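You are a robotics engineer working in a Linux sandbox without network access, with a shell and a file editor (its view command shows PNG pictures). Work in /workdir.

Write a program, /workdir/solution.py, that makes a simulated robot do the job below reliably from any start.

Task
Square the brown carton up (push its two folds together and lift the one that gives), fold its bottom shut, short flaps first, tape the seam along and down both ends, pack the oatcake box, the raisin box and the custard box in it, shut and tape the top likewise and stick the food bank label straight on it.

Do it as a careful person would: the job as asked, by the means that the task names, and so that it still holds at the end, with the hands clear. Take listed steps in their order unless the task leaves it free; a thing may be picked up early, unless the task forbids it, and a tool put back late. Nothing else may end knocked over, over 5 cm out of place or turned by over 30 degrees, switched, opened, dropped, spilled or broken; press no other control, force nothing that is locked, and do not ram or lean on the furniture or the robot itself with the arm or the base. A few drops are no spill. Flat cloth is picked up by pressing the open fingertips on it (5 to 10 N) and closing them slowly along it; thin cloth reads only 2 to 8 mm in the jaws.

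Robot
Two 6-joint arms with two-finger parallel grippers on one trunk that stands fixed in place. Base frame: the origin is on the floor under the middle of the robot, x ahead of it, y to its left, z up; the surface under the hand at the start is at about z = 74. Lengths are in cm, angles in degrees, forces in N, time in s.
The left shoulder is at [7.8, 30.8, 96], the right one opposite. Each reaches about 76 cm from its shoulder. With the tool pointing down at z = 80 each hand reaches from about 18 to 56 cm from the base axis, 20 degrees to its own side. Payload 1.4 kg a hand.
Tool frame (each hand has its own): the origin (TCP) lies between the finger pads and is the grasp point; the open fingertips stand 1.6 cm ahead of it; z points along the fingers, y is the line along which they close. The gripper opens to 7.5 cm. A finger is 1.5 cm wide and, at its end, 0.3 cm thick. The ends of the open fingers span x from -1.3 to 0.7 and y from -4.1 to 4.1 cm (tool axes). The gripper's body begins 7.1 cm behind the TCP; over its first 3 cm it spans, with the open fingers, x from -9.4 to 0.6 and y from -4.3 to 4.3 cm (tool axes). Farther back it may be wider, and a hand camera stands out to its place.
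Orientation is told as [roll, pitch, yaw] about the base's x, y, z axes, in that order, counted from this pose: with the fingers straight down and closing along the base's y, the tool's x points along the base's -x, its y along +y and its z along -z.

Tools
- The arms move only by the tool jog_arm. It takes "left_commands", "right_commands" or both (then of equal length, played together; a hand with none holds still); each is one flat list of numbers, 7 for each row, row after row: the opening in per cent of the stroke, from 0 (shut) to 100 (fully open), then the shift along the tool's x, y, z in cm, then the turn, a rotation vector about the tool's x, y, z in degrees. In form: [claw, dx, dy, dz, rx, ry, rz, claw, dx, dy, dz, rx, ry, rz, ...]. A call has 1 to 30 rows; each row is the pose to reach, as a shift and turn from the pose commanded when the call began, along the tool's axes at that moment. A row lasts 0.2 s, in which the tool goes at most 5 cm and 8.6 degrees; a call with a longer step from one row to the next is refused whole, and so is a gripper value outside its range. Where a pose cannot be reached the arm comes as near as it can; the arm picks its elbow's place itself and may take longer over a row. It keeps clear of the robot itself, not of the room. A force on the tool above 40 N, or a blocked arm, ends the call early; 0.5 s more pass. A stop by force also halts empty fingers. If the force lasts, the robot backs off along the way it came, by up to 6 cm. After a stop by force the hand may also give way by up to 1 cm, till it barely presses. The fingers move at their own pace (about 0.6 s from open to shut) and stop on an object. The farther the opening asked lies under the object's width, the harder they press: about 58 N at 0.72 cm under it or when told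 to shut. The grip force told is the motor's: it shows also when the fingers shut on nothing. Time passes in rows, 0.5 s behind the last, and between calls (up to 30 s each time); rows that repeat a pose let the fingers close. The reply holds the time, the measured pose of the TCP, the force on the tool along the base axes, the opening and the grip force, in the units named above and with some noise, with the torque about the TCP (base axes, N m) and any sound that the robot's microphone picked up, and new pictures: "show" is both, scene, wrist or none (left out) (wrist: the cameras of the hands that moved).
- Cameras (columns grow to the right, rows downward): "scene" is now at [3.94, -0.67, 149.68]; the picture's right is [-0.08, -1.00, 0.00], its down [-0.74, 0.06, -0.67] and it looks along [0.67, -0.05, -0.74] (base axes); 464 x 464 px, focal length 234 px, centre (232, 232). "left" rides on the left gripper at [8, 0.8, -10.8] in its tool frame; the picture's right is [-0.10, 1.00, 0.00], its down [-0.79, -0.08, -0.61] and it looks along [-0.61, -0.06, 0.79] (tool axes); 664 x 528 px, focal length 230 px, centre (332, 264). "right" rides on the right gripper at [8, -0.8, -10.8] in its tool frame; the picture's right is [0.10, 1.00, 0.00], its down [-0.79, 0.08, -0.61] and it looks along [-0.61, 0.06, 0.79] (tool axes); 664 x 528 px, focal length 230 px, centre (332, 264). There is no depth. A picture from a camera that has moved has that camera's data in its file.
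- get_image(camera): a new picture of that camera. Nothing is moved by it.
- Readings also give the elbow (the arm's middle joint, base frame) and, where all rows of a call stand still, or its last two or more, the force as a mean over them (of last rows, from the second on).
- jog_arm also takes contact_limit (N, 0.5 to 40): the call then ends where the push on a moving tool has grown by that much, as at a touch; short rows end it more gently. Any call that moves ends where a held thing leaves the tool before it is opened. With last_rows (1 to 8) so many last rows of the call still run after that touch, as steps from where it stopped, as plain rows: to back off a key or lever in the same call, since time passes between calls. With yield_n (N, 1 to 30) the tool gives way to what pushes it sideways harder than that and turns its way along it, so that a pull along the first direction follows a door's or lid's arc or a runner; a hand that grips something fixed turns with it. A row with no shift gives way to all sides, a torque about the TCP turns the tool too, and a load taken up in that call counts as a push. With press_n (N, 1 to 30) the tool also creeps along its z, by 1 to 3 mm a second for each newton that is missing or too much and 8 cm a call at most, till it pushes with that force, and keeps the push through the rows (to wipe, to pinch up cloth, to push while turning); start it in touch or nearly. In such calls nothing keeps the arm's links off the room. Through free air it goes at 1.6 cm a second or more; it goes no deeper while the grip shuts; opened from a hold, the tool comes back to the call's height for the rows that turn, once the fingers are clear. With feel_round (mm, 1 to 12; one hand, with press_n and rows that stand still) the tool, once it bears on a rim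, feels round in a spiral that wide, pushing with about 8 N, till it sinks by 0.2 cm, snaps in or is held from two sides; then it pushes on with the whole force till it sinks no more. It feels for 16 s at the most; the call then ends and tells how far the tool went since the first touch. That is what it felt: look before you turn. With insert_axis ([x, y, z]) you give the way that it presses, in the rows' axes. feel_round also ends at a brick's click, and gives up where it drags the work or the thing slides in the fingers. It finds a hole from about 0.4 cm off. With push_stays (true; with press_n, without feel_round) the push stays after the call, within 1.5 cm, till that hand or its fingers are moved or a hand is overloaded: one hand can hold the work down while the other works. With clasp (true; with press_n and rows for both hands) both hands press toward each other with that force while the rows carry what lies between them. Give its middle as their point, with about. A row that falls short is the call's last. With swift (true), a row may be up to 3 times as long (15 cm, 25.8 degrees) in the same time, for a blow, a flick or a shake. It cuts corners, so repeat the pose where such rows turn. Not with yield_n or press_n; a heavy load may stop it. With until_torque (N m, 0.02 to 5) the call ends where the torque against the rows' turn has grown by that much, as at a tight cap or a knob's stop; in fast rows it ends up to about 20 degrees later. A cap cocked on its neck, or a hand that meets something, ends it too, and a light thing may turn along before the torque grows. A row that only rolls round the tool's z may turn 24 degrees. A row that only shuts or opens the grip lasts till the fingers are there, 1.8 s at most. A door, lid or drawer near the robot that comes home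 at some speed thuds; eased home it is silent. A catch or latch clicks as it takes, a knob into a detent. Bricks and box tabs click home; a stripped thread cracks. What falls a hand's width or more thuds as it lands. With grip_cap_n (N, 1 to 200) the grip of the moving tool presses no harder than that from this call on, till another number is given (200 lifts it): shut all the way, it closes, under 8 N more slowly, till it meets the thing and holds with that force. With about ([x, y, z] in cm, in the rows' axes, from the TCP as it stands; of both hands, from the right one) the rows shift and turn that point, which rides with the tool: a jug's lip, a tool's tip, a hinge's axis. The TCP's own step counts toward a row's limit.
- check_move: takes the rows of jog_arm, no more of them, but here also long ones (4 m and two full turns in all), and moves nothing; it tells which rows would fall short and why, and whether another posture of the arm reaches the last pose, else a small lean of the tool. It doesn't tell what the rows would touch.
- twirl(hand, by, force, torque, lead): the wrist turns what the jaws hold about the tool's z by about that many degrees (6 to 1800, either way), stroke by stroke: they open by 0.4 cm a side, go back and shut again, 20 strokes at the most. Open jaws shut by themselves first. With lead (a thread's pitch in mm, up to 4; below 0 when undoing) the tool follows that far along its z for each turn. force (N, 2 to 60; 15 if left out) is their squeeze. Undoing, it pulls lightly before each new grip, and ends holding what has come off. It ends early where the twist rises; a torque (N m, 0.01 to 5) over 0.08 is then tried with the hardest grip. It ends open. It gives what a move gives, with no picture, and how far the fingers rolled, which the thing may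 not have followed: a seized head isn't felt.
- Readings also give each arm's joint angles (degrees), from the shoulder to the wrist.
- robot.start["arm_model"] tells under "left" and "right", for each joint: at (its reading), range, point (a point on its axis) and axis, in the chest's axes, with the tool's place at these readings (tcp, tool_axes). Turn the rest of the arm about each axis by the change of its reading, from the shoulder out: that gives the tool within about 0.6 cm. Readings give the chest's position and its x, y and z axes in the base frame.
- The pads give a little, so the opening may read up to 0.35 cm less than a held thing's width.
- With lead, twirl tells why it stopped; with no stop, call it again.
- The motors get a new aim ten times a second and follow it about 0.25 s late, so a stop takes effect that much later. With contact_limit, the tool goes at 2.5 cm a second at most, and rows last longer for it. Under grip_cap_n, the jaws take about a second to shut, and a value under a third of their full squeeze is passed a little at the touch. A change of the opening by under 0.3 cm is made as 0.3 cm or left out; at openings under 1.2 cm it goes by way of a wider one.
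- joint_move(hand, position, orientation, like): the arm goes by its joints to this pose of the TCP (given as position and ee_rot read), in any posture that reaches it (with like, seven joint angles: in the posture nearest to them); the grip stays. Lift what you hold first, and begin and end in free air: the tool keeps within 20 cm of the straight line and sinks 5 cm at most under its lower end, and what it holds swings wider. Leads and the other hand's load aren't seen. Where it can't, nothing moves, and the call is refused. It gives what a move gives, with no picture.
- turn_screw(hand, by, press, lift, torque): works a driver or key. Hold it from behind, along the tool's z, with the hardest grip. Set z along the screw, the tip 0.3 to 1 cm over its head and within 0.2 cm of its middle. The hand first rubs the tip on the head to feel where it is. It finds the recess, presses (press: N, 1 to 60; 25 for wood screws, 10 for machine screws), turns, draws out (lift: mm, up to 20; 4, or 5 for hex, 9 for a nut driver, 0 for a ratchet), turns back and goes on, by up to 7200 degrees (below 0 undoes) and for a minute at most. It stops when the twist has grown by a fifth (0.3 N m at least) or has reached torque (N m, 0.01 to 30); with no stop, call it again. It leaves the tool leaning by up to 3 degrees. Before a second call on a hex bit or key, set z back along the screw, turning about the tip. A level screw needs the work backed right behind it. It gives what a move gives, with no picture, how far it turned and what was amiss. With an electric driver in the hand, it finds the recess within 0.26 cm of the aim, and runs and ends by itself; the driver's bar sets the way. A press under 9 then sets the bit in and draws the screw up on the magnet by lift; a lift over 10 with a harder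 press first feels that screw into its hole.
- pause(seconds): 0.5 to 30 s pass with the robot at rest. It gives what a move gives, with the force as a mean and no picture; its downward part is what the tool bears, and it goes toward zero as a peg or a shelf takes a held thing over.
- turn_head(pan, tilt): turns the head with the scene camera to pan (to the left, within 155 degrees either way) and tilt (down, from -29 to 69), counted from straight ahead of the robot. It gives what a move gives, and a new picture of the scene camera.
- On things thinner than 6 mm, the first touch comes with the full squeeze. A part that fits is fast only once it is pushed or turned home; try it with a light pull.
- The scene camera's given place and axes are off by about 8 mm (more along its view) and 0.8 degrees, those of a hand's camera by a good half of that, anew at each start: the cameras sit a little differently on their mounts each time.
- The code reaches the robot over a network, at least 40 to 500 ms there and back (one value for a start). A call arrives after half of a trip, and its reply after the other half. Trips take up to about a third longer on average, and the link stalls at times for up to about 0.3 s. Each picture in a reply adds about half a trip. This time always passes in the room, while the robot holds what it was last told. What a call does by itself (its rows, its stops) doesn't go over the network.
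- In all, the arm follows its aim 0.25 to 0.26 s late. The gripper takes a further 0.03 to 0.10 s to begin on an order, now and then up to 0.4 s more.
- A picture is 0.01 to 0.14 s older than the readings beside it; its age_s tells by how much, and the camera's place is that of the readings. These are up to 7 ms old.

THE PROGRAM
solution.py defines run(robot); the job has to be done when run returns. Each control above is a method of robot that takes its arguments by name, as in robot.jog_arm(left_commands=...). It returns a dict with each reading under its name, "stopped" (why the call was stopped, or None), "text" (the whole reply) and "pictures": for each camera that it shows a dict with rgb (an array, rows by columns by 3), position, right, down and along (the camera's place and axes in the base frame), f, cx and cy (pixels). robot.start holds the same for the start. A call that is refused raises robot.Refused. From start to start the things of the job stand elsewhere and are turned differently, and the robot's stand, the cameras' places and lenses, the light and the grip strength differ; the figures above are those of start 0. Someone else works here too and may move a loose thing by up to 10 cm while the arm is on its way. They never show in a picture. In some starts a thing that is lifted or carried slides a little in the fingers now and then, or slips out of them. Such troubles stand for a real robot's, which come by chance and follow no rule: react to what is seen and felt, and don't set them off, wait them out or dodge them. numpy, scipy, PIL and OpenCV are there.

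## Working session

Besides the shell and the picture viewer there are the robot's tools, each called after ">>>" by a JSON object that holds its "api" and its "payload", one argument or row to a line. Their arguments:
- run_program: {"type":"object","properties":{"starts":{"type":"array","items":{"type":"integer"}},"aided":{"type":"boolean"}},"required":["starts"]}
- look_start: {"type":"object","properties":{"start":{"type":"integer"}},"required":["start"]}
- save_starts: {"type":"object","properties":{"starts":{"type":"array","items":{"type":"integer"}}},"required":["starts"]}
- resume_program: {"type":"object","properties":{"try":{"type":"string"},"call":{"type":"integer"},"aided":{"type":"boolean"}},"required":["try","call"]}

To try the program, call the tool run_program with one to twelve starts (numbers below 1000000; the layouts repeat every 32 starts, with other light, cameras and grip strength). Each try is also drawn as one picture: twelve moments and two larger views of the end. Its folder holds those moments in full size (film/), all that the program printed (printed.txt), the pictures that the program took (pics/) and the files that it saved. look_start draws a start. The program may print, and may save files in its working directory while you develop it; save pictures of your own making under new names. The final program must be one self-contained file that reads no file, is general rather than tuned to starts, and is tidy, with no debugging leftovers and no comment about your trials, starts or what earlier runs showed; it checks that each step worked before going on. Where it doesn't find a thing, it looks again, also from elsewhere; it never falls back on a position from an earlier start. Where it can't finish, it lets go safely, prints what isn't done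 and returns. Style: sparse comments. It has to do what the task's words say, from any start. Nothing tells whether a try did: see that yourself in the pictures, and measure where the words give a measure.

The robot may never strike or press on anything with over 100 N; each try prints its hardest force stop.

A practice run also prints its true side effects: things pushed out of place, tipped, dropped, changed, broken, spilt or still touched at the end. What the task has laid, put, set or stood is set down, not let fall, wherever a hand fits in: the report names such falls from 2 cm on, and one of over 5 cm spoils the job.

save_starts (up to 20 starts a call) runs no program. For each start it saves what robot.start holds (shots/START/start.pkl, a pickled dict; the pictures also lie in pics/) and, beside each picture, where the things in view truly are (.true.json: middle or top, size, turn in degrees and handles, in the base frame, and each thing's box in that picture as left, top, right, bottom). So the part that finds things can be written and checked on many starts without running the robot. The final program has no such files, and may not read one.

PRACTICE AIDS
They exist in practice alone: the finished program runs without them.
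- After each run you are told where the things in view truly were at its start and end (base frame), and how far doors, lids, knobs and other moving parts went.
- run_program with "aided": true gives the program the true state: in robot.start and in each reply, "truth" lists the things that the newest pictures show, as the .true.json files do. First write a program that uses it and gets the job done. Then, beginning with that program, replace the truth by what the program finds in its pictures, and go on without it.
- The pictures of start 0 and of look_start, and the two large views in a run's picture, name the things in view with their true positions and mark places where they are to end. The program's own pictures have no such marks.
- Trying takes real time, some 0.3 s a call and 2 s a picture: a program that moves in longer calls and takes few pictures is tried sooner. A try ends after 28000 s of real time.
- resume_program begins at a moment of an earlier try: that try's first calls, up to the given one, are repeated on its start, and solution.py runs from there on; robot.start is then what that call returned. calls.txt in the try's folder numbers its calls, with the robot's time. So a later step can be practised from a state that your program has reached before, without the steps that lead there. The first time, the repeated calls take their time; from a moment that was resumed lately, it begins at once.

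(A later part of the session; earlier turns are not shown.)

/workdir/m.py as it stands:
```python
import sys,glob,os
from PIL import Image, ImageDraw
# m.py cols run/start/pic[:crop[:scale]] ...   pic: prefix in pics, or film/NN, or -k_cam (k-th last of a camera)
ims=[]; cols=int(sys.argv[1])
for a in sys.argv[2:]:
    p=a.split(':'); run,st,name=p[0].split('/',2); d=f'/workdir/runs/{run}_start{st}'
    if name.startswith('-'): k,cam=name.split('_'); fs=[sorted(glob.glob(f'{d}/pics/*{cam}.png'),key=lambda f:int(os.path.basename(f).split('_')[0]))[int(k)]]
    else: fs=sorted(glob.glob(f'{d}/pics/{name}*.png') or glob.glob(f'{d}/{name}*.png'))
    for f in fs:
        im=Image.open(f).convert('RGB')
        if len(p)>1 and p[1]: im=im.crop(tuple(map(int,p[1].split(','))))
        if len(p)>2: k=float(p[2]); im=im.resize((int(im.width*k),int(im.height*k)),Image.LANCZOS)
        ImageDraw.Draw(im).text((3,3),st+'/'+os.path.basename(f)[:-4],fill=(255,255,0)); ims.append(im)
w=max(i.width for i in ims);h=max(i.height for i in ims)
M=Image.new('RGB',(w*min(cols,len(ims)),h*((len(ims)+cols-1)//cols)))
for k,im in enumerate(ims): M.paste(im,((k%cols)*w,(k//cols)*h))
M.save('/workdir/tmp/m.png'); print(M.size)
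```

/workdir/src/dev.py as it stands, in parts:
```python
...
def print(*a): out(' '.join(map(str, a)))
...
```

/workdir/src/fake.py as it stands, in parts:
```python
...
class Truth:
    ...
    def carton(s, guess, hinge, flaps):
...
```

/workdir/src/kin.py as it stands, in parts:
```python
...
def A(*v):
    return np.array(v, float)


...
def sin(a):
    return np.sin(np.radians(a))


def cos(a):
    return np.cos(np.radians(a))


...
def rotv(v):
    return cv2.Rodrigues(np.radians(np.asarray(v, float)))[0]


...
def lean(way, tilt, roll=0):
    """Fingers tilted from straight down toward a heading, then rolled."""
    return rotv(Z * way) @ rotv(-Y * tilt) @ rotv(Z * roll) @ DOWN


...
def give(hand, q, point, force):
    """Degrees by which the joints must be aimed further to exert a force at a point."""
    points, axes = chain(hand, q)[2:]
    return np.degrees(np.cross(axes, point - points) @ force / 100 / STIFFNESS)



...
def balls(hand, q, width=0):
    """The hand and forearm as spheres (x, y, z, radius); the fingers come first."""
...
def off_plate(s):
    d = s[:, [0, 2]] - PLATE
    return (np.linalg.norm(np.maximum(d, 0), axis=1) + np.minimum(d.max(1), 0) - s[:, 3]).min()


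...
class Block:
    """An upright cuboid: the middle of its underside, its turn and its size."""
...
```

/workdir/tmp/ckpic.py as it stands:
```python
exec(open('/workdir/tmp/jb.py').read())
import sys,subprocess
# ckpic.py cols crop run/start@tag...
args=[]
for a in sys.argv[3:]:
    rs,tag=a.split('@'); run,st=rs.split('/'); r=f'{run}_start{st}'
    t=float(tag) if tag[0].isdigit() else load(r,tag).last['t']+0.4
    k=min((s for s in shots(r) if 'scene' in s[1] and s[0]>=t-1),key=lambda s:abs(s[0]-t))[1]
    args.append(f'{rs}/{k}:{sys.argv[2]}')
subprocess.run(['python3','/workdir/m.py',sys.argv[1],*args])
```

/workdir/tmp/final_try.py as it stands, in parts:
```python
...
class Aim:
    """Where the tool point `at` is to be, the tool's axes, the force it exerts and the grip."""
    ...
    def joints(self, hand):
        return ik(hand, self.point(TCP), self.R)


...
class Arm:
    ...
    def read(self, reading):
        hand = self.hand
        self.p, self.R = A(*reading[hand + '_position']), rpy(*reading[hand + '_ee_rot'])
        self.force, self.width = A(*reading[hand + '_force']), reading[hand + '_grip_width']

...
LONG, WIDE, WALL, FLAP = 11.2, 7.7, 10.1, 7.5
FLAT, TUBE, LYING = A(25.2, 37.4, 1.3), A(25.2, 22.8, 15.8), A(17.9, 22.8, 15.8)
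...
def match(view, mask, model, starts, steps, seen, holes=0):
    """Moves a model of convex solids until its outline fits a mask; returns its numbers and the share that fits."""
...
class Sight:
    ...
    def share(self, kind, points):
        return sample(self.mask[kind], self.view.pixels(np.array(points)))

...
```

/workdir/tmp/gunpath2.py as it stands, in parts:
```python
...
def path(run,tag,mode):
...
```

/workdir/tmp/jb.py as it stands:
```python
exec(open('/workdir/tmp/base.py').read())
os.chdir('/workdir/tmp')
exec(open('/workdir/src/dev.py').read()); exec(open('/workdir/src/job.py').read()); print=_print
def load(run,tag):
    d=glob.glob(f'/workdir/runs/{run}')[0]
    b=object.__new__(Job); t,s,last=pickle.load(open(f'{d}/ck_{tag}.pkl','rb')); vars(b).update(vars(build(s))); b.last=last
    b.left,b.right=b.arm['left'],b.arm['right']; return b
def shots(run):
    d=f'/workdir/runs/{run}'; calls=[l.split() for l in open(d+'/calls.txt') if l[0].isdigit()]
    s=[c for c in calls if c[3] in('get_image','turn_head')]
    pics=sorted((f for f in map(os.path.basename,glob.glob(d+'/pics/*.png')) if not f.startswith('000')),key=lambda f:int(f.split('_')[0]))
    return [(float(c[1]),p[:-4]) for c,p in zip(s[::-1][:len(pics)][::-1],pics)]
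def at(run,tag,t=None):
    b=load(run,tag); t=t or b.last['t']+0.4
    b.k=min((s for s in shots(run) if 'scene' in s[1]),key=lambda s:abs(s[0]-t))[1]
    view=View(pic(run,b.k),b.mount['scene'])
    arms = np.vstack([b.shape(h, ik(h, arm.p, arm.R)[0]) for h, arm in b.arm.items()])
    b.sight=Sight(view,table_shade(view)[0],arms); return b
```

```bash
cd /workdir && sed -n '/== clear/,$p' runs/147_start81/full.txt | cut -c1-210; echo ------; sed -n '/== room/,/== square/p' runs/147_start74/full.txt | cut -c1-200
```

```text
== clear 106.8
[survey t107] gun[33.5 -59.7]12 fee[55.7 -7.6]4 cus[31.1 40. ]1 oat[31.3 31. ]1 rai[43.4 38.5]-89 
[carton t107] [32.5 -20.5] 1.10 h1.3 a1 fit0.99 
[feeder t122] foo[54.4, -7.9, 81.5] y-88 t0 0.15 9.47 Re[0.2 -0.3 -0.1] lw=2
[feeder t123] foo[54.4, -7.9, 81.5] y-88 t0 0.23 11.97 Re[0.1 -0.6 -0.2] lw=2
[feeder t124] foo[54.4, -7.9, 81.5] y-88 t0 0.27 14.47 Re[0.1 -0.7 -0.4] lw=2
[feeder t126] foo[54.4, -7.9, 81.5] y-88 t0 0.33 16.97 Re[0.1 -0.7 -0.3] lw=2
[feeder t127] foo[54.4, -7.9, 81.5] y-88 t0 0.36 19.47 Re[0.1 -0.8 -0.4] lw=2
[feeder t128] foo[55.0, -7.9, 81.5] y-87 t0 1.10 19.88 Re[0.8 -0.9 0.3] lw=2
[feeder t130] foo[56.5, -7.8, 81.5] y-87 t0 2.57 17.74 Re[1.5 -0.7 1.4] lw=2
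[feeder t131] foo[57.9, -7.8, 81.5] y-87 t0 3.96 15.90 Re[1.4 -0.5 1.3] lw=2
[survey t140] gun[33.7 -59.7]12 fee[59.4 -7.5]3 cus[31.1 40.1]1 oat[31.3 31. ]1 rai[43.4 38.5]-89 
[carton t140] [32.6 -20.5] 1.10 h1.3 a1 fit0.99 
== room 139.8
[survey t140] gun[33.5 -59.7]13 fee[59.5 -7.5]3 cus[31.1 40.1]1 oat[31.4 31. ]2 rai[43.5 38.6]-88 
[carton t140] [32.6 -20.5] 1.10 h1.3 a1 fit0.99 
[lay t140] [39. -6. 74.] -5 -0.72 -4.13 
[unmoved t150] carton [0.1 0.1] 0.00 0.99 Le[-0. -0.1 0.2] Re[-0.2 0.1 0. ] lw=2
[survey t164] gun[33.7 -59.7]12 fee[59.4 -7.6]3 cus[31.1 40. ]2 oat[31.3 31. ]1 rai[43.4 38.5]-88 
[carton t164] [37.7 -8.5] -3.80 h1.3 a-4 fit0.99 
[lay t164] [39. -6. 74.] -5 -0.72 -1.90 
[unmoved t173] carton [0.1 0. ] -0.40 0.99 Le[-0.2 -0.2 -0. ] Re[-0.1 -0.  0.1] lw=2
[survey t184] gun[33.4 -59.7]12 fee[59.4 -7.5]2 cus[31.1 40. ]2 oat[31.4 31. ]2 rai[43.5 38.5]-88 
[carton t184] [39. -6.3] -5.60 h1.3 a-6 fit1.00 
[lay t184] [39. -6. 74.] -5 -0.72 -3.02 
[unmoved t192] carton [0. -0.1] -0.40 0.99 Le[-0.2 -0.2 0.1] Re[-0.1 0.1 0.1] lw=2
[survey t204] gun[33.7 -59.7]12 fee[59.3 -7.5]3 cus[31.1 40.1]1 oat[31.4 31. ]1 rai[43.4 38.5]-89 
[carton t204] [38.9 -6.1] -4.50 h1.3 a-4 fit0.99 
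[unmoved t211] carton [-0.1 -0.1] 0.40 0.99 Le[-0.2 0.2 -0.1] Re[-0.1 -0.1 -0.1] lw=2
  ! t215 left hand out of reach, approached as far as the arm can: row 3 (row 3: the arm would meet the robot's body; short by 0.6 cm and 1.0 degrees)
[pin t220] 1.46 1.15 Le[1. -1.7 0.8] Re[-0.1 0.  1.1] lw=2
[pin t228] 0.75 0.07 Le[0.1 -0.7 -0.3] Re[-0.1 0.  1.1] lw=2
[pin t236] 0.80 0.07 Le[0.1 -0.6 -0.3] Re[-0.1 0.  1.1] lw=2
[pin t243] 0.67 0.37 Le[0.2 -1.1 0.1] Re[-0.1 0.  1.1] lw=2
[pinned t245] [3.  -0.2 -19. ] Le[-0.3 -0.9 -0.2] Re[-0. -0. 1.] lw=2
[carton t245] [41.4 -7.2] -9.00 h1.3 a-9 fit0.98 Le[-0.3 -0.9 -0.2] Re[-0. -0. 1.] lw=2
[under t249] -1.28 Le[-0.3 -0.9 -0.2] Re[-0.1 -0.7 -0.1] lw=3
[raised t254] Le[0.4 -0.8 0. ] Re[-1.3 -2.8 -1.5] bbf=-4 btf=9 fbf=-16 ftf=4 lw=35
[carton t254] [45.4 1.3] -4.90 h15.8 a21 fit0.95 Le[0.4 -0.8 0. ] Re[-1.3 -2.8 -1.5] bbf=-4 btf=9 fbf=-16 ftf=4 lw=35
square_up: the fold did not come up
[align t259] left [-0.7 0.9 -0.4] [-3.4 -3.6 0.8] Le[0.8 -1.2 1. ] Re[-0.4 1. -0.2] fbf=-2 lw=17
[align t260] left [0.1 -0.2 0.5] [0.3 0.2 0.3] Le[-0. -0. -0.] Re[-0.4 1. -0.2] fbf=-2 lw=17
[survey t269] gun[33.6 -59.7]12 fee[59.9 -6.5]-5 cus[31.1 40. ]1 oat[31.3 31. ]2 rai[43.4 38.5]-89 
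[carton t269] [45.1 7.7] -8.20 h15.8 a25 fit0.96 
square_up: no free way for the arms
[survey t269] gun[33.7 -59.7]12 fee[59.9 -6.6]-6 cus[31.1 40. ]2 oat[31.4 31. ]2 rai[43.4 38.5]-87 
[carton t269] [45.1 7.7] -7.90 h15.8 a25 fit0.96 
square_up: no free way for the arms
[survey t269] gun[33.5 -59.7]12 fee[59.9 -6.5]-5 cus[31.1 40. ]2 oat[31.4 31. ]2 rai[43.4 38.5]-88 
[carton t269] [45.2 7.7] -7.50 h15.8 a24 fit0.96 
square_up: no free way for the arms
TROUBLE square no free way for the arms 269.4
END square 269.4
------
== room 128.1
[survey t128] gun[40.1 -48. ]10 fee[65.8 5.1]-0 cus[32.1 50.9]-1 oat[27. 38.8]90 rai[45.4 51.2]0 
[carton t128] [40.9 -14.1] 0.40 h1.3 a0 fit0.99 
[lay t128] [44. -14. 74.] 5 1.25 0.42 
[unmoved t136] carton [0. 0.] 0.00 0.99 Le[0.2 -0.4 0.5] Re[-0.1 0.2 0. ] lw=2
[survey t147] gun[40.1 -48.1]11 fee[65.8 5.1]-0 cus[32. 50.8]-0 oat[27.1 38.8]90 rai[45.4 51.2]1 
[carton t147] [44.1 -14. ] 4.10 h1.3 a4 fit0.99 
[lay t147] [44. -14. 74.] 5 1.25 1.02 
[unmoved t153] carton [0. 0.] 0.40 0.99 Le[-0.3 0.  0.1] Re[-0.  0.1 0.2] lw=2
[pin t162] 0.69 0.21 Le[-0.3 0.3 -0.3] Re[0.1 0.2 1.2] lw=2
[pinned t164] [3.  0.2 -19. ] Le[-0.5 0.7 -0.8] Re[0.1 0.2 1.2] lw=2
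[carton t164] [45. -14.2] 1.10 h1.3 a1 fit0.99 Le[-0.5 0.7 -0.8] Re[0.1 0.2 1.2] lw=2
[under t168] -1.36 Le[-0.5 0.7 -0.8] Re[0.2 -0.6 -0.3] lw=4
  ! t172 stopped in row 19 (left hand): the force on the tool passed its limit at 40 N (the readings are from after the stop); the commanded pose is now the measured one
square_up: an arm was stopped
[align t175] left [0.7 -0.8 1.8] [3.6 2. 1.1] Le[-0.8 0.6 -1.3] Re[-0. 0. 0.] lw=13
[align t176] left [0.1 -0.2 0.8] [1.3 0.6 0.4] Le[-0.2 -0.1 -0.2] Re[-0. 0. 0.] lw=13
[survey t184] gun[40.1 -48.1]11 fee[65.6 5.1]-1 cus[32. 50.9]0 oat[27.1 38.8]89 rai[45.5 51.3]-1 
[carton t184] [47.7 0.9] -1.50 h15.8 a15 fit1.00 
[unmoved t192] carton [0. 0.1] 0.00 1.00 Le[-0.2 -0.1 0.3] Re[-0.2 0.3 -0.1] lw=13
[pin t202] 0.42 0.32 Le[-0.3 0.4 -0.2] Re[-0.4 0.4 0.9] lw=13
[pinned t203] [3.  -0.1 -19. ] Le[-0.7 0.7 -0.7] Re[-0.4 0.4 0.8] lw=13
[carton t203] [48.2 0.7] -2.60 h15.8 a15 fit0.99 Le[-0.7 0.7 -0.7] Re[-0.4 0.4 0.8] lw=13
[under t207] 0 Le[-0.7 0.7 -0.7] Re[-0.5 0.1 -0.3] lw=13
[raised t212] Le[-0.6 0.7 -0.6] Re[-1.8 0.8 -0.5] ltf=3 lw=62 rbf=4
[carton t212] [49.  0.6] -2.90 h15.8 a63 fit0.99 Le[-0.6 0.7 -0.6] Re[-1.8 0.8 -0.5] ltf=3 lw=62 rbf=4
[bent t218] 139 Le[-0.5 0.7 -0.6] Re[-2.2 -1.7 -0.5] lw=135
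[carton t230] [48.8 0.9] -1.90 h15.8 a92 fit1.00 Le[-0.5 0.7 -0.7] Re[-0.2 0.1 -0.5] lw=92
[survey t244] gun[40.1 -48. ]10 fee[65.6 5.1]-1 cus[32. 50.9]-1 oat[27.1 38.8]89 rai[45.4 51.2]-1 
[carton t244] [48.7 1.2] -1.10 h15.8 a90 fit1.00 
== square 244.1
```

```bash
cd /workdir && sed -n '/== short2/,$p' runs/147_start90/full.txt | grep -v "survey\|\[roll " | cut -c1-190 | head -70
```

```text
== short2 929.1
[carton t929] [41.6 -1.4] 0.40 h18.1 a0 fit0.99 
[flaps t929] 0 0 
[carton t929] [41.6 -1.4] 0.40 h18.1 a0 fit0.99 
[unmoved t938] carton [-0.2 -0.3] 0.70 0.98 Le[-0.1 0.2 -0.3] Re[0.2 0.2 0.1] ltf=57 lw=88 rtf=97
[anchor t946] Le[0.3 -0.1 0.2] Re[-0.3 -0.6 -0.5] ltf=97 lw=88 rtf=96
[felt t948] 0.28 Le[0.3 0.1 0.2] Re[-0.2 -0.6 -0.5] ftf=12 ltf=97 lw=88 rtf=96
[crease t949] 12 -0.06 5.50 0 [0.] bro[34.3, -1.8, 79.2] y90 t90 Le[0.1 -0.1 0.2] Re[-0.2 -0.2 -0. ] ftf=13 ltf=97 lw=88 rtf=96
[crease t950] 18 0.19 5.50 0 [0.3] bro[34.3, -1.8, 79.2] y90 t90 Le[-0.3 0. -0.2] Re[-0.2 -0.2 -0.1] ftf=16 ltf=97 lw=88 rtf=96
[crease t951] 24 0.13 5.80 0 [-0.1] bro[34.3, -1.8, 79.2] y90 t90 Le[-0.2 0. -0.2] Re[-0.2 -0.2 -0.1] ftf=23 ltf=97 lw=88 rtf=96
[crease t952] 30 0.03 6.10 0 [-0.5] bro[34.3, -1.8, 79.2] y90 t90 Le[-0.2 -0. -0.2] Re[-0.2 -0.2 -0.1] ftf=30 ltf=97 lw=88 rtf=96
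[crease t954] 36 0.02 6.10 0 [-0.9] bro[34.3, -1.8, 79.2] y90 t90 Le[-0.2 -0. -0.3] Re[-0.2 -0.2 -0.1] ftf=36 ltf=97 lw=88 rtf=96
[crease t955] 43 0.21 6.20 0 [-1.3] bro[34.3, -1.8, 79.2] y90 t90 Le[-0.4 -0. -0.1] Re[-0.2 -0.2 -0.1] ftf=41 ltf=97 lw=88 rtf=96
[crease t956] 50 0.22 6.60 0 [-1.7] bro[34.3, -1.8, 79.2] y90 t90 Le[-0.5 -0. -0.1] Re[-0.1 -0.2 -0.1] ftf=49 ltf=97 lw=88 rtf=96
[crease t957] 58 0.15 6.90 0 [-2.1] bro[34.3, -1.8, 79.2] y90 t90 Le[-0.5 -0.1 -0.2] Re[-0.1 -0.2 -0.1] ftf=60 ltf=97 lw=88 rtf=96
[crease t961] 66 0.71 5.50 0 [0.] bro[36.8, -3.0, 79.2] y86 t90 Le[0.8 -1.3 1.1] Re[0. -0.1 -0.2] ftf=48 ltf=88 lw=88 rtf=96
[crease t962] 66 0.55 6.80 0 [0.7] bro[36.8, -3.0, 79.2] y86 t90 Le[0.8 -1.2 0.9] Re[0. -0.1 -0.2] ftf=50 ltf=88 lw=88 rtf=96
[crease t963] 66 0.30 7.80 0 [1.4] bro[36.8, -3.0, 79.2] y86 t90 Le[0.7 -1.1 0.6] Re[0. -0.1 -0.2] ftf=52 ltf=88 lw=88 rtf=96
[crease t964] 74 0.53 8.30 0 [2.] bro[36.8, -3.0, 79.2] y86 t90 Le[0.6 -1.1 0.7] Re[0. -0.1 -0.2] ftf=60 ltf=89 lw=88 rtf=96
[crease t966] 74 0.44 9.30 0 [2.3] bro[36.8, -3.0, 79.2] y86 t90 Le[0.6 -1.1 0.6] Re[0. -0.1 -0.2] ftf=62 ltf=89 lw=88 rtf=96
[crease t966] 82 0.03 10.10 0 [2.6] bro[36.8, -3.0, 79.2] y86 t90 Le[0.7 -1.1 0.1] Re[0. -0.1 -0.2] ftf=82 lw=88 rtf=96
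[crease t968] 90 0.27 10.10 0 [2.7] bro[36.8, -3.0, 79.2] y86 t90 Le[0.7 -1.1 0.3] Re[0. -0.1 -0.2] lw=88 rtf=96
[crease t984] 12 -0.10 5.50 0 [0.] bro[36.4, -3.0, 79.2] y85 t90 Le[-0.1 -0.  0.1] Re[-0. -0.3 -0.4] btf=30 lw=88 rtf=96
[crease t985] 18 0.04 5.30 0 [-0.5] bro[36.4, -3.0, 79.2] y85 t90 Le[-0.1 -0.  0.1] Re[0.2 -0.2 -0.5] btf=34 lw=88 rtf=96
[crease t986] 24 0.22 5.40 0 [-1.2] bro[36.4, -3.0, 79.2] y85 t90 Le[-0.1 -0.  0.1] Re[0.4 -0.2 -0.4] btf=38 lw=88 rtf=96
[crease t987] 30 0.19 5.80 0 [-1.8] bro[36.4, -3.0, 79.2] y85 t90 Le[-0.1 -0.  0.1] Re[0.4 -0.2 -0.3] btf=43 lw=88 rtf=96
[crease t988] 36 -0.07 6.10 0 [-1.7] bro[36.4, -3.0, 79.2] y85 t90 Le[-0.1 -0.  0.1] Re[0.2 -0.2 -0.4] btf=50 lw=88 rtf=96
[crease t989] 43 -0.19 6.00 0 [-1.6] bro[36.4, -3.0, 79.2] y85 t90 Le[-0.1 0.  0. ] Re[0.2 -0.2 -0.5] btf=56 lw=88 rtf=96
[crease t990] 50 -0.10 5.70 0 [-1.5] bro[36.4, -3.0, 79.2] y85 t90 Le[-0.2 -0.1 -0. ] Re[0.3 -0.2 -0.4] btf=61 lw=88 rtf=96
[crease t992] 58 -0.97 5.50 0 [-1.3] bro[36.4, -3.0, 79.2] y85 t90 Le[-0.2 -0.1 -0. ] Re[-0.7 -0.2 -0.7] btf=69 lw=88 rtf=96
[crease t993] 66 -1.85 3.70 0 [-1.1] bro[36.4, -3.0, 79.2] y85 t90 Le[-0.3 -0.1 -0. ] Re[-2. -0.5 -1.1] btf=33 lw=88 rtf=96
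[crease t994] 74 -1.21 2.00 0 [-0.2] bro[36.4, -3.0, 79.2] y85 t90 Le[-0.3 -0.1 -0. ] Re[-1.3 -0.4 -0.9] btf=33 lw=88 rtf=96
[crease t995] 82 -0.33 2.00 0 [0.2] bro[36.4, -3.0, 79.2] y85 t90 Le[-0.3 -0.2 -0. ] Re[-1.1 -0.3 -0.2] btf=33 lw=88 rtf=96
[crease t996] 90 0.54 2.00 0 [0.4] bro[36.4, -3.0, 79.2] y85 t90 Le[-0.3 -0.2 -0. ] Re[-0.9 -0.2 0.5] btf=33 lw=88 rtf=96
[crease t997] 90 0.48 3.00 0 [0.4] bro[36.4, -3.0, 79.2] y85 t90 Le[-0.3 -0.2 -0. ] Re[-0.8 -0.2 0.5] btf=33 lw=88 rtf=96
[crease t998] 90 0.45 3.80 0 [0.4] bro[36.4, -3.0, 79.2] y85 t90 Le[-0.3 -0.2 -0. ] Re[-0.9 -0.3 0.5] btf=34 lw=88 rtf=96
[short t1010] Le[0.3 0.1 -0.1] Re[-0.2 0. -0.3] btf=33 ftf=52 ltf=88 lw=88 rtf=96
[carton t1016] [44.1 -3.4] -4.10 h15.1 a-4 fit0.99 
[flaps t1016] 45 53 
== long2 1015.5
[carton t1016] [44.1 -3.4] -3.80 h15.1 a-4 fit0.99 
[unmoved t1024] carton [0. -0.1] -0.40 0.99 Le[-0.1 -0.1 0.2] Re[0.2 0.3 0.5] btf=33 ftf=52 ltf=88 lw=88 rtf=96
[carton t1039] [41.5 -3.3] 0.00 h15.1 a0 fit0.99 
[unmoved t1045] carton [0. 0.2] 0.00 0.99 Le[-0. -0. 0.] btf=33 ftf=52 ltf=88 lw=88 rtf=96
[held t1048] Le[-1.3 0.5 -0.4] btf=30 ftf=78 ltf=89 lw=88 rtf=97
[unmoved t1053] tape gun [0.6 -0.4] 0.20 Le[-1.3 0.5 -0.4] Re[0. -0.1 0.4] btf=30 ftf=79 ltf=89 rtf=98
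[gun t1062] 2.18 Le[-1.3 0.5 -0.4] Re[0. -0.3 0.3] btf=30 ftf=79 ltf=89 lw=88 rtf=98
[gunup t1064] red[57.2, -54.5, 83.8] y33 t0 [52.5 -60.1 83.4] Le[-1.3 0.5 -0.4] Re[-0.1 -0. -0.7] btf=30 ftf=79 ltf=89 lw=88 rtf=98
[roller t1074] [-3.3 0.  0.4] true [40.3 -19.6  4.6] 91 walls [[42.5, 7.8], [41.7, -14.6]] [43. -3.5] Le[-1.3 0.5 -0.4] Re[-0.1 -0. -0.1] btf=30 ftf=80 ltf=89 lw=88 rtf=100
[gundown t1116] red[57.4, -54.9, 84.5] y32 t5 [52.5 -60.5 84.8] 2.18 Le[-1.4 0.5 -0.7] Re[-0.1 -0.4 0.7] btf=26 ftf=88 lw=88 rtf=113
[carton t1141] [42.5 -3.1] 0.00 h10.9 a0 fit0.96 
[taped t1141] 0.00 2.60 
tape_end: the tape does not cover the seam and the end
[carton t1141] [42.3 -3.1] -1.90 h15.1 a-2 fit0.95 
[unmoved t1148] carton [-0.2 0.1] 1.90 0.95 Le[-0. -0.1 0.1] btf=26 ftf=53 ltf=88 lw=88 rtf=96
[held t1153] Le[-0.6 0.4 -0.6] btf=19 lw=88 rtf=102
[unmoved t1158] tape gun [0.5 -0.4] -0.60 Le[-0.6 0.4 -0.6] Re[0. 0. 0.3] btf=19 lw=88 rtf=103
[gun t1165] 2.18 Le[-0.6 0.4 -0.6] Re[0.2 -0.1 0.3] btf=19 lw=88 rtf=103
[gunup t1167] red[58.2, -54.7, 84.0] y31 t1 [53.5 -59.9 83.7] Le[-0.6 0.4 -0.6] Re[0.5 -0.1 -0.4] btf=19 lw=88 rtf=103
[roller t1179] [-1.2 -0.1 1.4] true [40.7 -19.4  4.9] 92 walls [[43.1, 7.9], [41.7, -14.4]] [43.7 -3.3] Le[-0.6 0.4 -0.6] Re[0.3 0.1 0.1] btf=18 lw=88 rtf=103
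  ! t1193 heard: rip
  ! t1213 heard: snap
[gundown t1224] red[57.5, -54.7, 84.9] y31 t3 [52.9 -60.  84.6] 2.18 Le[-0.7 0.2 -0.7] Re[-0.2 -0.2 0.5] btf=18 lw=88 rtf=105
[carton t1248] [42.8 -3.2] -1.90 h10.9 a-2 fit0.94 
[taped t1248] 0.00 2.60 
tape_end: the tape does not cover the seam and the end
[carton t1248] [42.8 -3.2] -3.00 h15.1 a-3 fit0.94 
[unmoved t1255] carton [-0.2 0.2] 2.90 0.94 Le[-0.1 -0.2 0. ] btf=24 ftf=53 ltf=88 lw=88 rtf=96
[held t1262] Le[-0.8 0.3 -0.6] btf=17 ftf=89 lw=88 rtf=102
[unmoved t1267] tape gun [0.5 -0.3] -0.70 Le[-0.8 0.3 -0.6] Re[0.3 0. 0.4] btf=16 lw=88 rtf=103
```

```bash
cd /workdir && cat > tmp/t81.py <<'E'
exec(open('/workdir/tmp/jb.py').read())
def gap(aim,hand='left'):
    q = aim.joints(hand)[0]; s=balls(hand, q + give(hand, q, aim.p, aim.f), 0)
    g=[off_plate(s[i:i+1]) for i in range(len(s))]; return round(min(g),2),int(np.argmin(g)),s[np.argmin(g)],round(aim.joints(hand)[1],1)
flat=Block((38.9,-6.1,74),-4.5,FLAT)
def aim(x, f, pitch, side=28, roll=100,z=0):
    R = rotv(-Y * pitch) @ rotv(-X * side) @ lean(0, 0, -roll)
    return Aim(flat.at(x - 12.6, 6.3,z), flat.W @ R, f=flat.W @ A(*f), grip=0)
for p in range(26,0,-4): print(p,gap(aim(-1.6,(0,0,-11),p)),gap(aim(-1.6,(0,0,0),p,z=-.8))[0],gap(aim(1,(0,0,-11),p))[0])
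for way in ((31,), (29,), (28, 30, 95), (28, 32, 90)): print(way,gap(aim(1,(3,0,-19),*way)))
for s in range(32):
    T={}
    for f in glob.glob(f'/workdir/shots/{s}/pics/*.true.json'):
        d=json.load(open(f)); d=d if isinstance(d,list) else d.get('things',d)
        for t in d: T[t['name']]=t
    if 'food bank label' in T: print(s,T['food bank label']['centre'][:2],T['food bank label']['yaw'],end=' | ')
E
python3 tmp/t81.py; echo; for f in $(ls runs/1[2-4]*/full.txt); do grep -q "\[pin " $f && echo "$(echo $f | cut -d/ -f2) $(grep -m1 -B12 '\[pin ' $f | grep '\[carton' | tail -1 | cut -d' ' -f3-5) $(grep '\[pin \|square_up\|meet the robot' $f | sed -E 's/.*\[pin t[0-9]+\] ([-0-9.]+) ([-0-9.]+).*/\1:\2/; s/.*meet the robot.*/BODY/; s/square_up: (.{12}).*/<\1>/' | tr '\n' ' ')"; done; python3 tmp/ckpic.py 4 180,130,300,250:2.8 147/90@1016 147/90@929 147/64@long2 147/72@long2 147/72@long1 147/90@long1 147/81@211 147/81@254
```

```text
26 (np.float64(-3.16), 18, array([14.4,  3.1, 79.6,  1.6]), np.float64(25.2)) -1.16 -0.85
22 (np.float64(-2.54), 18, array([15.1,  2.9, 80.3,  1.6]), np.float64(27.1)) -0.56 -0.2
18 (np.float64(-1.84), 18, array([15.8,  2.7, 80.9,  1.6]), np.float64(29.3)) 0.08 0.52
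14 (np.float64(-1.09), 18, array([16.5,  2.5, 81.5,  1.6]), np.float64(31.6)) 0.76 1.3
10 (np.float64(-0.28), 18, array([17.3,  2.3, 82. ,  1.6]), np.float64(34.2)) 1.47 2.14
6 (np.float64(0.59), 18, array([18.2,  2. , 82.4,  1.6]), np.float64(37.0)) 2.21 3.04
2 (np.float64(1.51), 18, array([19.1,  1.7, 82.8,  1.6]), np.float64(40.0)) 2.98 3.98
(31,) (np.float64(-2.31), 18, array([15.3,  5.1, 77.2,  1.6]), np.float64(26.0))
(29,) (np.float64(-2.01), 18, array([15.6,  5. , 77.6,  1.6]), np.float64(27.0))
(28, 30, 95) (np.float64(-1.37), 18, array([16.2,  5. , 78. ,  1.6]), np.float64(26.5))
(28, 32, 90) (np.float64(-0.84), 18, array([16.8,  5. , 78.3,  1.6]), np.float64(25.5))
0 [76.2, -3.0] -64.0 | 1 [74.0, -10.0] -90.0 | 2 [59.0, 0.0] -90.0 | 3 [69.0, 5.0] -90.0 | 4 [70.2, -11.2] -64.0 | 5 [61.1, 10.3] -124.0 | 6 [69.0, 10.0] -90.0 | 7 [71.8, 12.7] -94.0 | 8 [60.9, 8.3] -76.0 | 9 [66.7, 3.3] -73.0 | 10 [64.0, 5.0] -90.0 | 11 [70.5, 0.0] -110.0 | 12 [64.0, -5.0] -90.0 | 13 [64.0, -5.0] -90.0 | 14 [64.0, -5.0] -90.0 | 15 [76.7, 13.3] -120.0 | 16 [70.4, -1.5] -93.0 | 17 [54.4, -7.9] -88.0 | 18 [59.6, 6.5] -56.0 | 19 [67.9, 6.6] -65.0 | 20 [63.3, 5.1] -59.0 | 21 [71.2, 16.1] -119.0 | 22 [60.3, 7.9] -98.0 | 23 [67.9, -2.6] -98.0 | 24 [64.8, 5.9] -73.0 | 25 [57.3, 0.2] -92.0 | 26 [71.4, -15.1] -88.0 | 27 [69.0, 10.0] -90.0 | 28 [66.8, 7.9] -102.0 | 29 [66.4, 20.6] -111.0 | 30 [74.0, 0.0] -90.0 | 31 [70.1, -15.0] -87.0 | 
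127_start10 [44.3 -14.1] -1.50 0.49:0.29 
127_start11 [45.5 -22.3] -0.80 0.55:0.25 
127_start14 [44.1 -15.7] 4.50 0.63:0.20 <the fold did> 0.41:0.29 
127_start15 [48.6 -14.2] -1.90 0.58:0.30 
127_start16 [49.1 -16. ] 0.45:0.30 
127_start18 [44. -14.3] 11.20 0.51:0.27 
127_start29 [43.9 -9.5] -1.10 0.46:0.29 
127_start3 [46.9 -15. ] 0.62:-0.04 0.57:0.20 <the carton i> 0.53:0.30 
127_start4 [45. -20.2] 0.40 0.50:0.03 0.97:0.85 0.53:0.03 0.98:0.77 0.91:0.70 <found no hol> 0.63:0.29 
127_start6 [47.1 -10. ] 0.54:0.27 
127_start7 [47.8 -14.5] -1.10 0.53:0.29 
142_start12 [43.3 -17.2] 3.70 0.54:0.31 
142_start16 [49.2 -15.9] 0.70 0.46:0.29 
142_start18 [43.8 -14.3] 9.70 0.42:0.24 
142_start19 [43. -15.3] 2.60 0.47:0.30 
142_start23 [43.3 -20.8] -5.60 0.54:0.24 <the carton i> 0.54:0.22 
142_start24 [44.9 -18.2] 6.40 0.40:0.29 
142_start27 [43.7 -11.5] -0.40 0.43:0.34 
142_start28 [43.3 -16.3] 5.60 0.56:0.30 
142_start3 [47.1 -15.1] 0.80 0.59:0.18 <the carton i> 0.54:0.33 
142_start31 [49.2 -27.3] -1.50 0.43:-0.07 0.99:0.85 0.59:0.02 1.09:0.85 0.58:-0.15 <found no hol> 0.50:0.88 0.92:0.80 0.90:0.79 0.76:0.82 0.88:0.83 <found no hol> 0.59:0.88 0.88:0.81 0.90:0.86 0.77:0.86 0.87:0.89 <found no hol> 0.59:0.86 0.92:0.90 0.72:0.85 0.86:0.85 0.98:0.82 <found no hol> 
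142_start5 [46.8 -13.9] 14.60 0.52:0.30 
142_start6 [47. -9.9] 1.10 0.57:0.24 
144_start18 [44. -14.6] 10.50 0.42:0.24 
144_start23 [44.8 -13.8] 0.80 0.52:0.29 
144_start24 [45. -14.6] 4.50 0.42:0.29 
144_start31 [47.6 -14.6] 0.00 0.42:0.16 
144_start33 [48.1 -14.1] 0.00 0.50:0.30 
144_start39 [47.3 -14.7] -1.10 0.49:0.25 
144_start43 [46.1 -15. ] 0.37:0.29 
144_start47 [48.6 -14.5] -3.00 0.48:0.31 
144_start5 [44.7 -14.1] 9.00 0.46:0.32 
144_start54 [44.3 -14.8] 7.90 0.52:0.24 
144_start61 [43.7 -9.5] -0.80 0.45:0.28 
147_start64 [47.8 -15.2] -0.70 0.40:0.27 
147_start66 [42. -14.7] -0.40 0.48:0.34 
147_start68 [44.3 -16.2] 1.10 0.61:0.32 
147_start72 [41.9 -4.4] -2.30 0.49:0.31 
147_start73 [47.2 -15.2] 4.50 0.48:0.29 
147_start74 [44.1 -14. ] 0.69:0.21 <an arm was s> 0.42:0.32 
147_start77 [43.5 -15.6] 4.90 0.55:0.27 
147_start78 [43.9 -14.7] 5.20 0.59:0.25 
147_start81 [38.9 -6.1] -4.50 BODY 1.46:1.15 0.75:0.07 0.80:0.07 0.67:0.37 <the fold did> <no free way > <no free way > <no free way > 
147_start84 [44.1 -8.2] 11.20 0.51:0.25 
147_start90 [47.6 -13.3] 1.90 0.48:0.22 
147_start94 [48.4 -14.9] 0.00 0.41:0.26 
(1344, 672)
```

View /workdir/tmp/m.png

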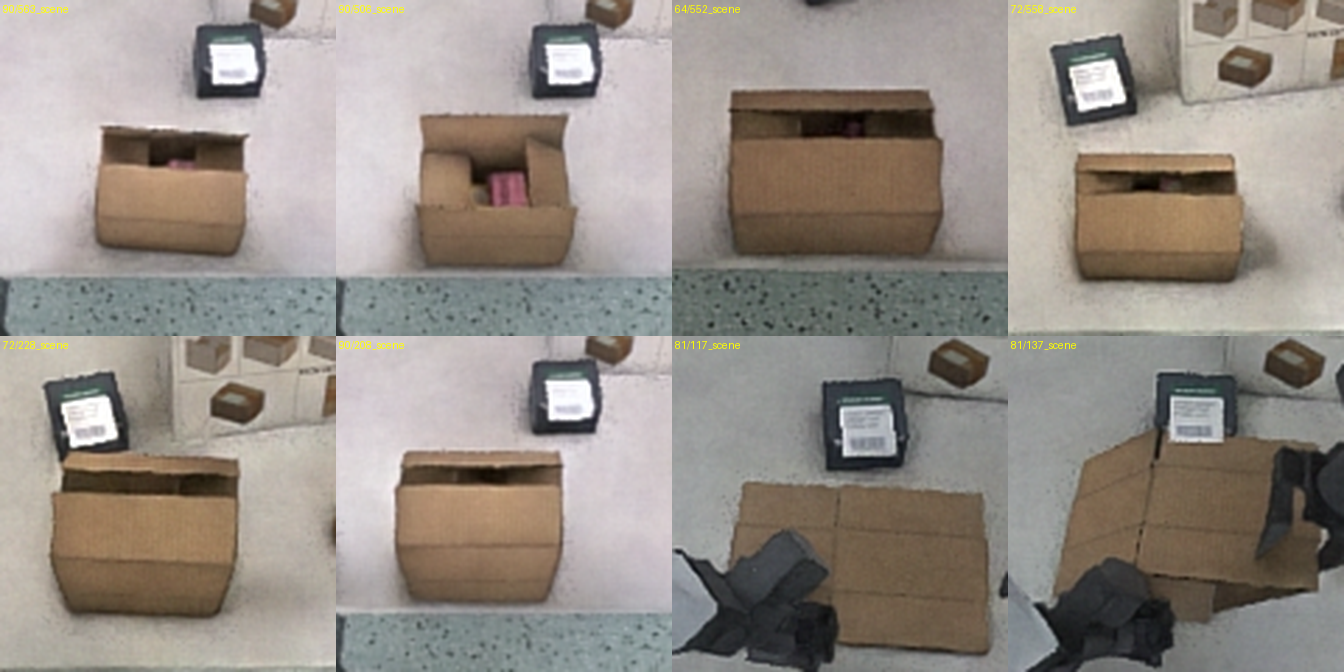

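```bash
cd /workdir && cat > tmp/ff.py <<'E'
exec(open('/workdir/tmp/jb.py').read())
import re
def far_flap(self, carton, hinge):
    angles = np.arange(25, 62, 2.5)
    edge = [[carton.at(WIDE - FLAP * sin(a), y, hinge + FLAP * cos(a)) for y in np.arange(-3, 3.1)] for a in angles]
    wall = np.median(self.share('light', [[carton.at(-WIDE, y, hinge - 3) for y in range(-9, 10)]]))
    light = np.median(self.share('light', edge), 1)
    return angles[np.argmin([*(light[:-1] > 0.75 * wall), False])], light/wall
rows=[]
for d in sorted(glob.glob('/workdir/runs/14[247]_start*')):
    run=os.path.basename(d); L=open(d+'/full.txt').read().split('\n'); tag=None
    for i,l in enumerate(L):
        if l.startswith('=='): tag=l.split()[1]
        m=re.match(r'\[flaps t(\d+)\] (\S+) (\S+)',l)
        if m:
            c=re.match(r'\[carton t\d+\] \[([^\]]*)\] (\S+)',L[i-1]); xy=list(map(float,c[1].split()))
            b=at(run,tag,int(m[1])); a,p=far_flap(b.sight,Block((*xy,74),float(c[2]),(1,1,1)),b.hinge)
            rows.append((b.hinge,int(m[3]),int(m[2])>30,a,run,m[1],p))
import collections
D=collections.defaultdict(list)
for r in rows: D[r[:3]].append(r)
for k,v in sorted(D.items()):
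    v.sort(key=lambda r:r[3]); print(k,[float(r[3]) for r in v]); 
    if k[1]==53:
        for r in v[:3]+v[-1:]: print('    ',r[3:])
E
python3 tmp/ff.py
```

```text
(10.6, 0, False) [25.0, 30.0, 30.0, 30.0, 30.0, 32.5, 35.0, 35.0, 35.0, 35.0, 35.0, 37.5, 37.5, 37.5, 37.5, 37.5, 37.5, 37.5, 37.5, 37.5, 37.5, 37.5, 40.0, 40.0, 40.0, 40.0, 40.0, 42.5, 42.5, 42.5, 42.5, 42.5, 42.5, 42.5, 45.0, 45.0, 45.0, 45.0, 45.0, 45.0, 47.5, 47.5, 47.5, 47.5, 47.5, 47.5, 52.5]
(10.6, 25, True) [35.0]
(10.6, 53, False) [42.5, 55.0]
     (np.float64(42.5), '142_start3', '2428', array([2. , 2.1, 2.1, 2.1, 1.9, 1.5, 1.2, 0.7, 0.5, 0.5, 0.4, 0.4, 0.3, 0.3, 0.3], dtype=float32))
     (np.float64(55.0), '144_start54', '1227', array([1.6, 1.7, 1.7, 1.7, 1.6, 1.2, 1. , 1. , 1.1, 1.1, 1.1, 0.8, 0.5, 0.2, 0.1], dtype=float32))
     (np.float64(55.0), '144_start54', '1227', array([1.6, 1.7, 1.7, 1.7, 1.6, 1.2, 1. , 1. , 1.1, 1.1, 1.1, 0.8, 0.5, 0.2, 0.1], dtype=float32))
(10.6, 53, True) [37.5, 52.5, 52.5, 52.5, 52.5, 52.5, 52.5, 52.5, 52.5, 52.5, 52.5, 52.5, 52.5, 52.5, 55.0, 55.0, 55.0, 55.0, 55.0, 55.0, 55.0, 55.0, 55.0, 55.0, 55.0, 55.0, 55.0, 55.0, 55.0, 55.0, 55.0]
     (np.float64(37.5), '147_start90', '1016', array([1.8, 1.8, 1.9, 1.7, 1. , 0.7, 0.6, 0.4, 0.4, 0.3, 0.3, 0.3, 0.3, 0.3, 0.3], dtype=float32))
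     (np.float64(52.5), '142_start16', '869', array([1.7, 1.7, 1.7, 1.7, 1.7, 1.2, 0.9, 1. , 1.1, 1.1, 1.3, 0.6, 0.1, 0.1, 0.1], dtype=float32))
     (np.float64(52.5), '142_start19', '849', array([2.1, 2.2, 2.2, 2.2, 1.6, 1.1, 1.2, 1.3, 1.4, 1.4, 1.1, 0.4, 0.2, 0.3, 0.5], dtype=float32))
     (np.float64(55.0), '147_start94', '1138', array([1.8, 1.9, 1.9, 1.9, 1.7, 1.2, 1.1, 1.2, 1.2, 1.3, 1.3, 0.8, 0.4, 0.3, 0.3], dtype=float32))
(17.7, 0, False) [30.0, 35.0, 35.0, 35.0, 35.0, 37.5, 37.5, 37.5, 37.5, 37.5, 37.5, 40.0, 40.0, 40.0, 40.0, 40.0, 40.0, 40.0, 40.0, 40.0, 40.0, 42.5, 42.5, 42.5, 42.5, 45.0, 45.0, 47.5, 47.5, 47.5, 47.5, 50.0, 50.0]
(17.7, 25, False) [30.0]
(17.7, 53, False) [25.0, 25.0, 25.0, 25.0, 27.5, 40.0, 52.5, 52.5, 52.5, 52.5, 52.5, 52.5, 52.5, 52.5, 52.5, 52.5, 52.5, 52.5, 52.5, 52.5, 52.5, 52.5, 52.5, 52.5, 52.5, 52.5, 52.5, 52.5, 52.5, 52.5, 55.0, 55.0, 55.0, 55.0, 55.0]
     (np.float64(25.0), '142_start16', '262', array([0.3, 0.6, 1.5, 1.6, 1.7, 1.5, 1.2, 1.2, 1.2, 1.2, 1.1, 0.3, 0.3, 0.3, 0.3], dtype=float32))
     (np.float64(25.0), '142_start23', '397', array([0.5, 0.6, 0.9, 1.1, 1.2, 1. , 0.6, 0.5, 0.5, 0.4, 0.5, 0.4, 0.4, 0.4, 0.4], dtype=float32))
     (np.float64(25.0), '147_start74', '387', array([0.7, 0.7, 0.6, 0.7, 1. , 1.4, 1.3, 1.3, 1.3, 1.3, 1.2, 0.6, 0.4, 0.4, 0.4], dtype=float32))
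     (np.float64(55.0), '147_start72', '300', array([1.3, 1.3, 1.4, 1.5, 1.5, 1.2, 1.2, 1.2, 1.2, 1.2, 1.4, 1.2, 0.6, 0.4, 0.4], dtype=float32))
(17.7, 53, True) [25.0, 25.0, 25.0, 25.0, 37.5, 52.5, 52.5, 52.5, 52.5, 52.5, 52.5, 52.5, 52.5, 52.5, 52.5, 52.5, 52.5, 52.5, 52.5, 55.0, 55.0, 55.0, 55.0, 55.0, 55.0, 55.0, 55.0, 55.0, 55.0, 55.0, 55.0, 55.0, 55.0]
     (np.float64(25.0), '142_start12', '308', array([0.6, 0.5, 0.5, 0.4, 0.9, 1.3, 1.2, 1.2, 1.2, 1.2, 1.2, 1. , 0.5, 0.4, 0.4], dtype=float32))
     (np.float64(25.0), '142_start16', '303', array([0.4, 1.2, 1.4, 1.4, 1.4, 1.3, 1.1, 1.1, 1.1, 1.1, 1.1, 0.7, 0.2, 0.3, 0.3], dtype=float32))
     (np.float64(25.0), '147_start77', '349', array([0.7, 0.7, 0.8, 0.8, 0.9, 1.1, 1.3, 1.3, 1.3, 1.3, 1.4, 1. , 0.5, 0.4, 0.4], dtype=float32))
     (np.float64(55.0), '147_start84', '356', array([1.7, 1.6, 1.4, 1.6, 1.7, 1.5, 1.3, 1.3, 1.3, 1.3, 1.3, 0.9, 0.4, 0.3, 0.3], dtype=float32))
```

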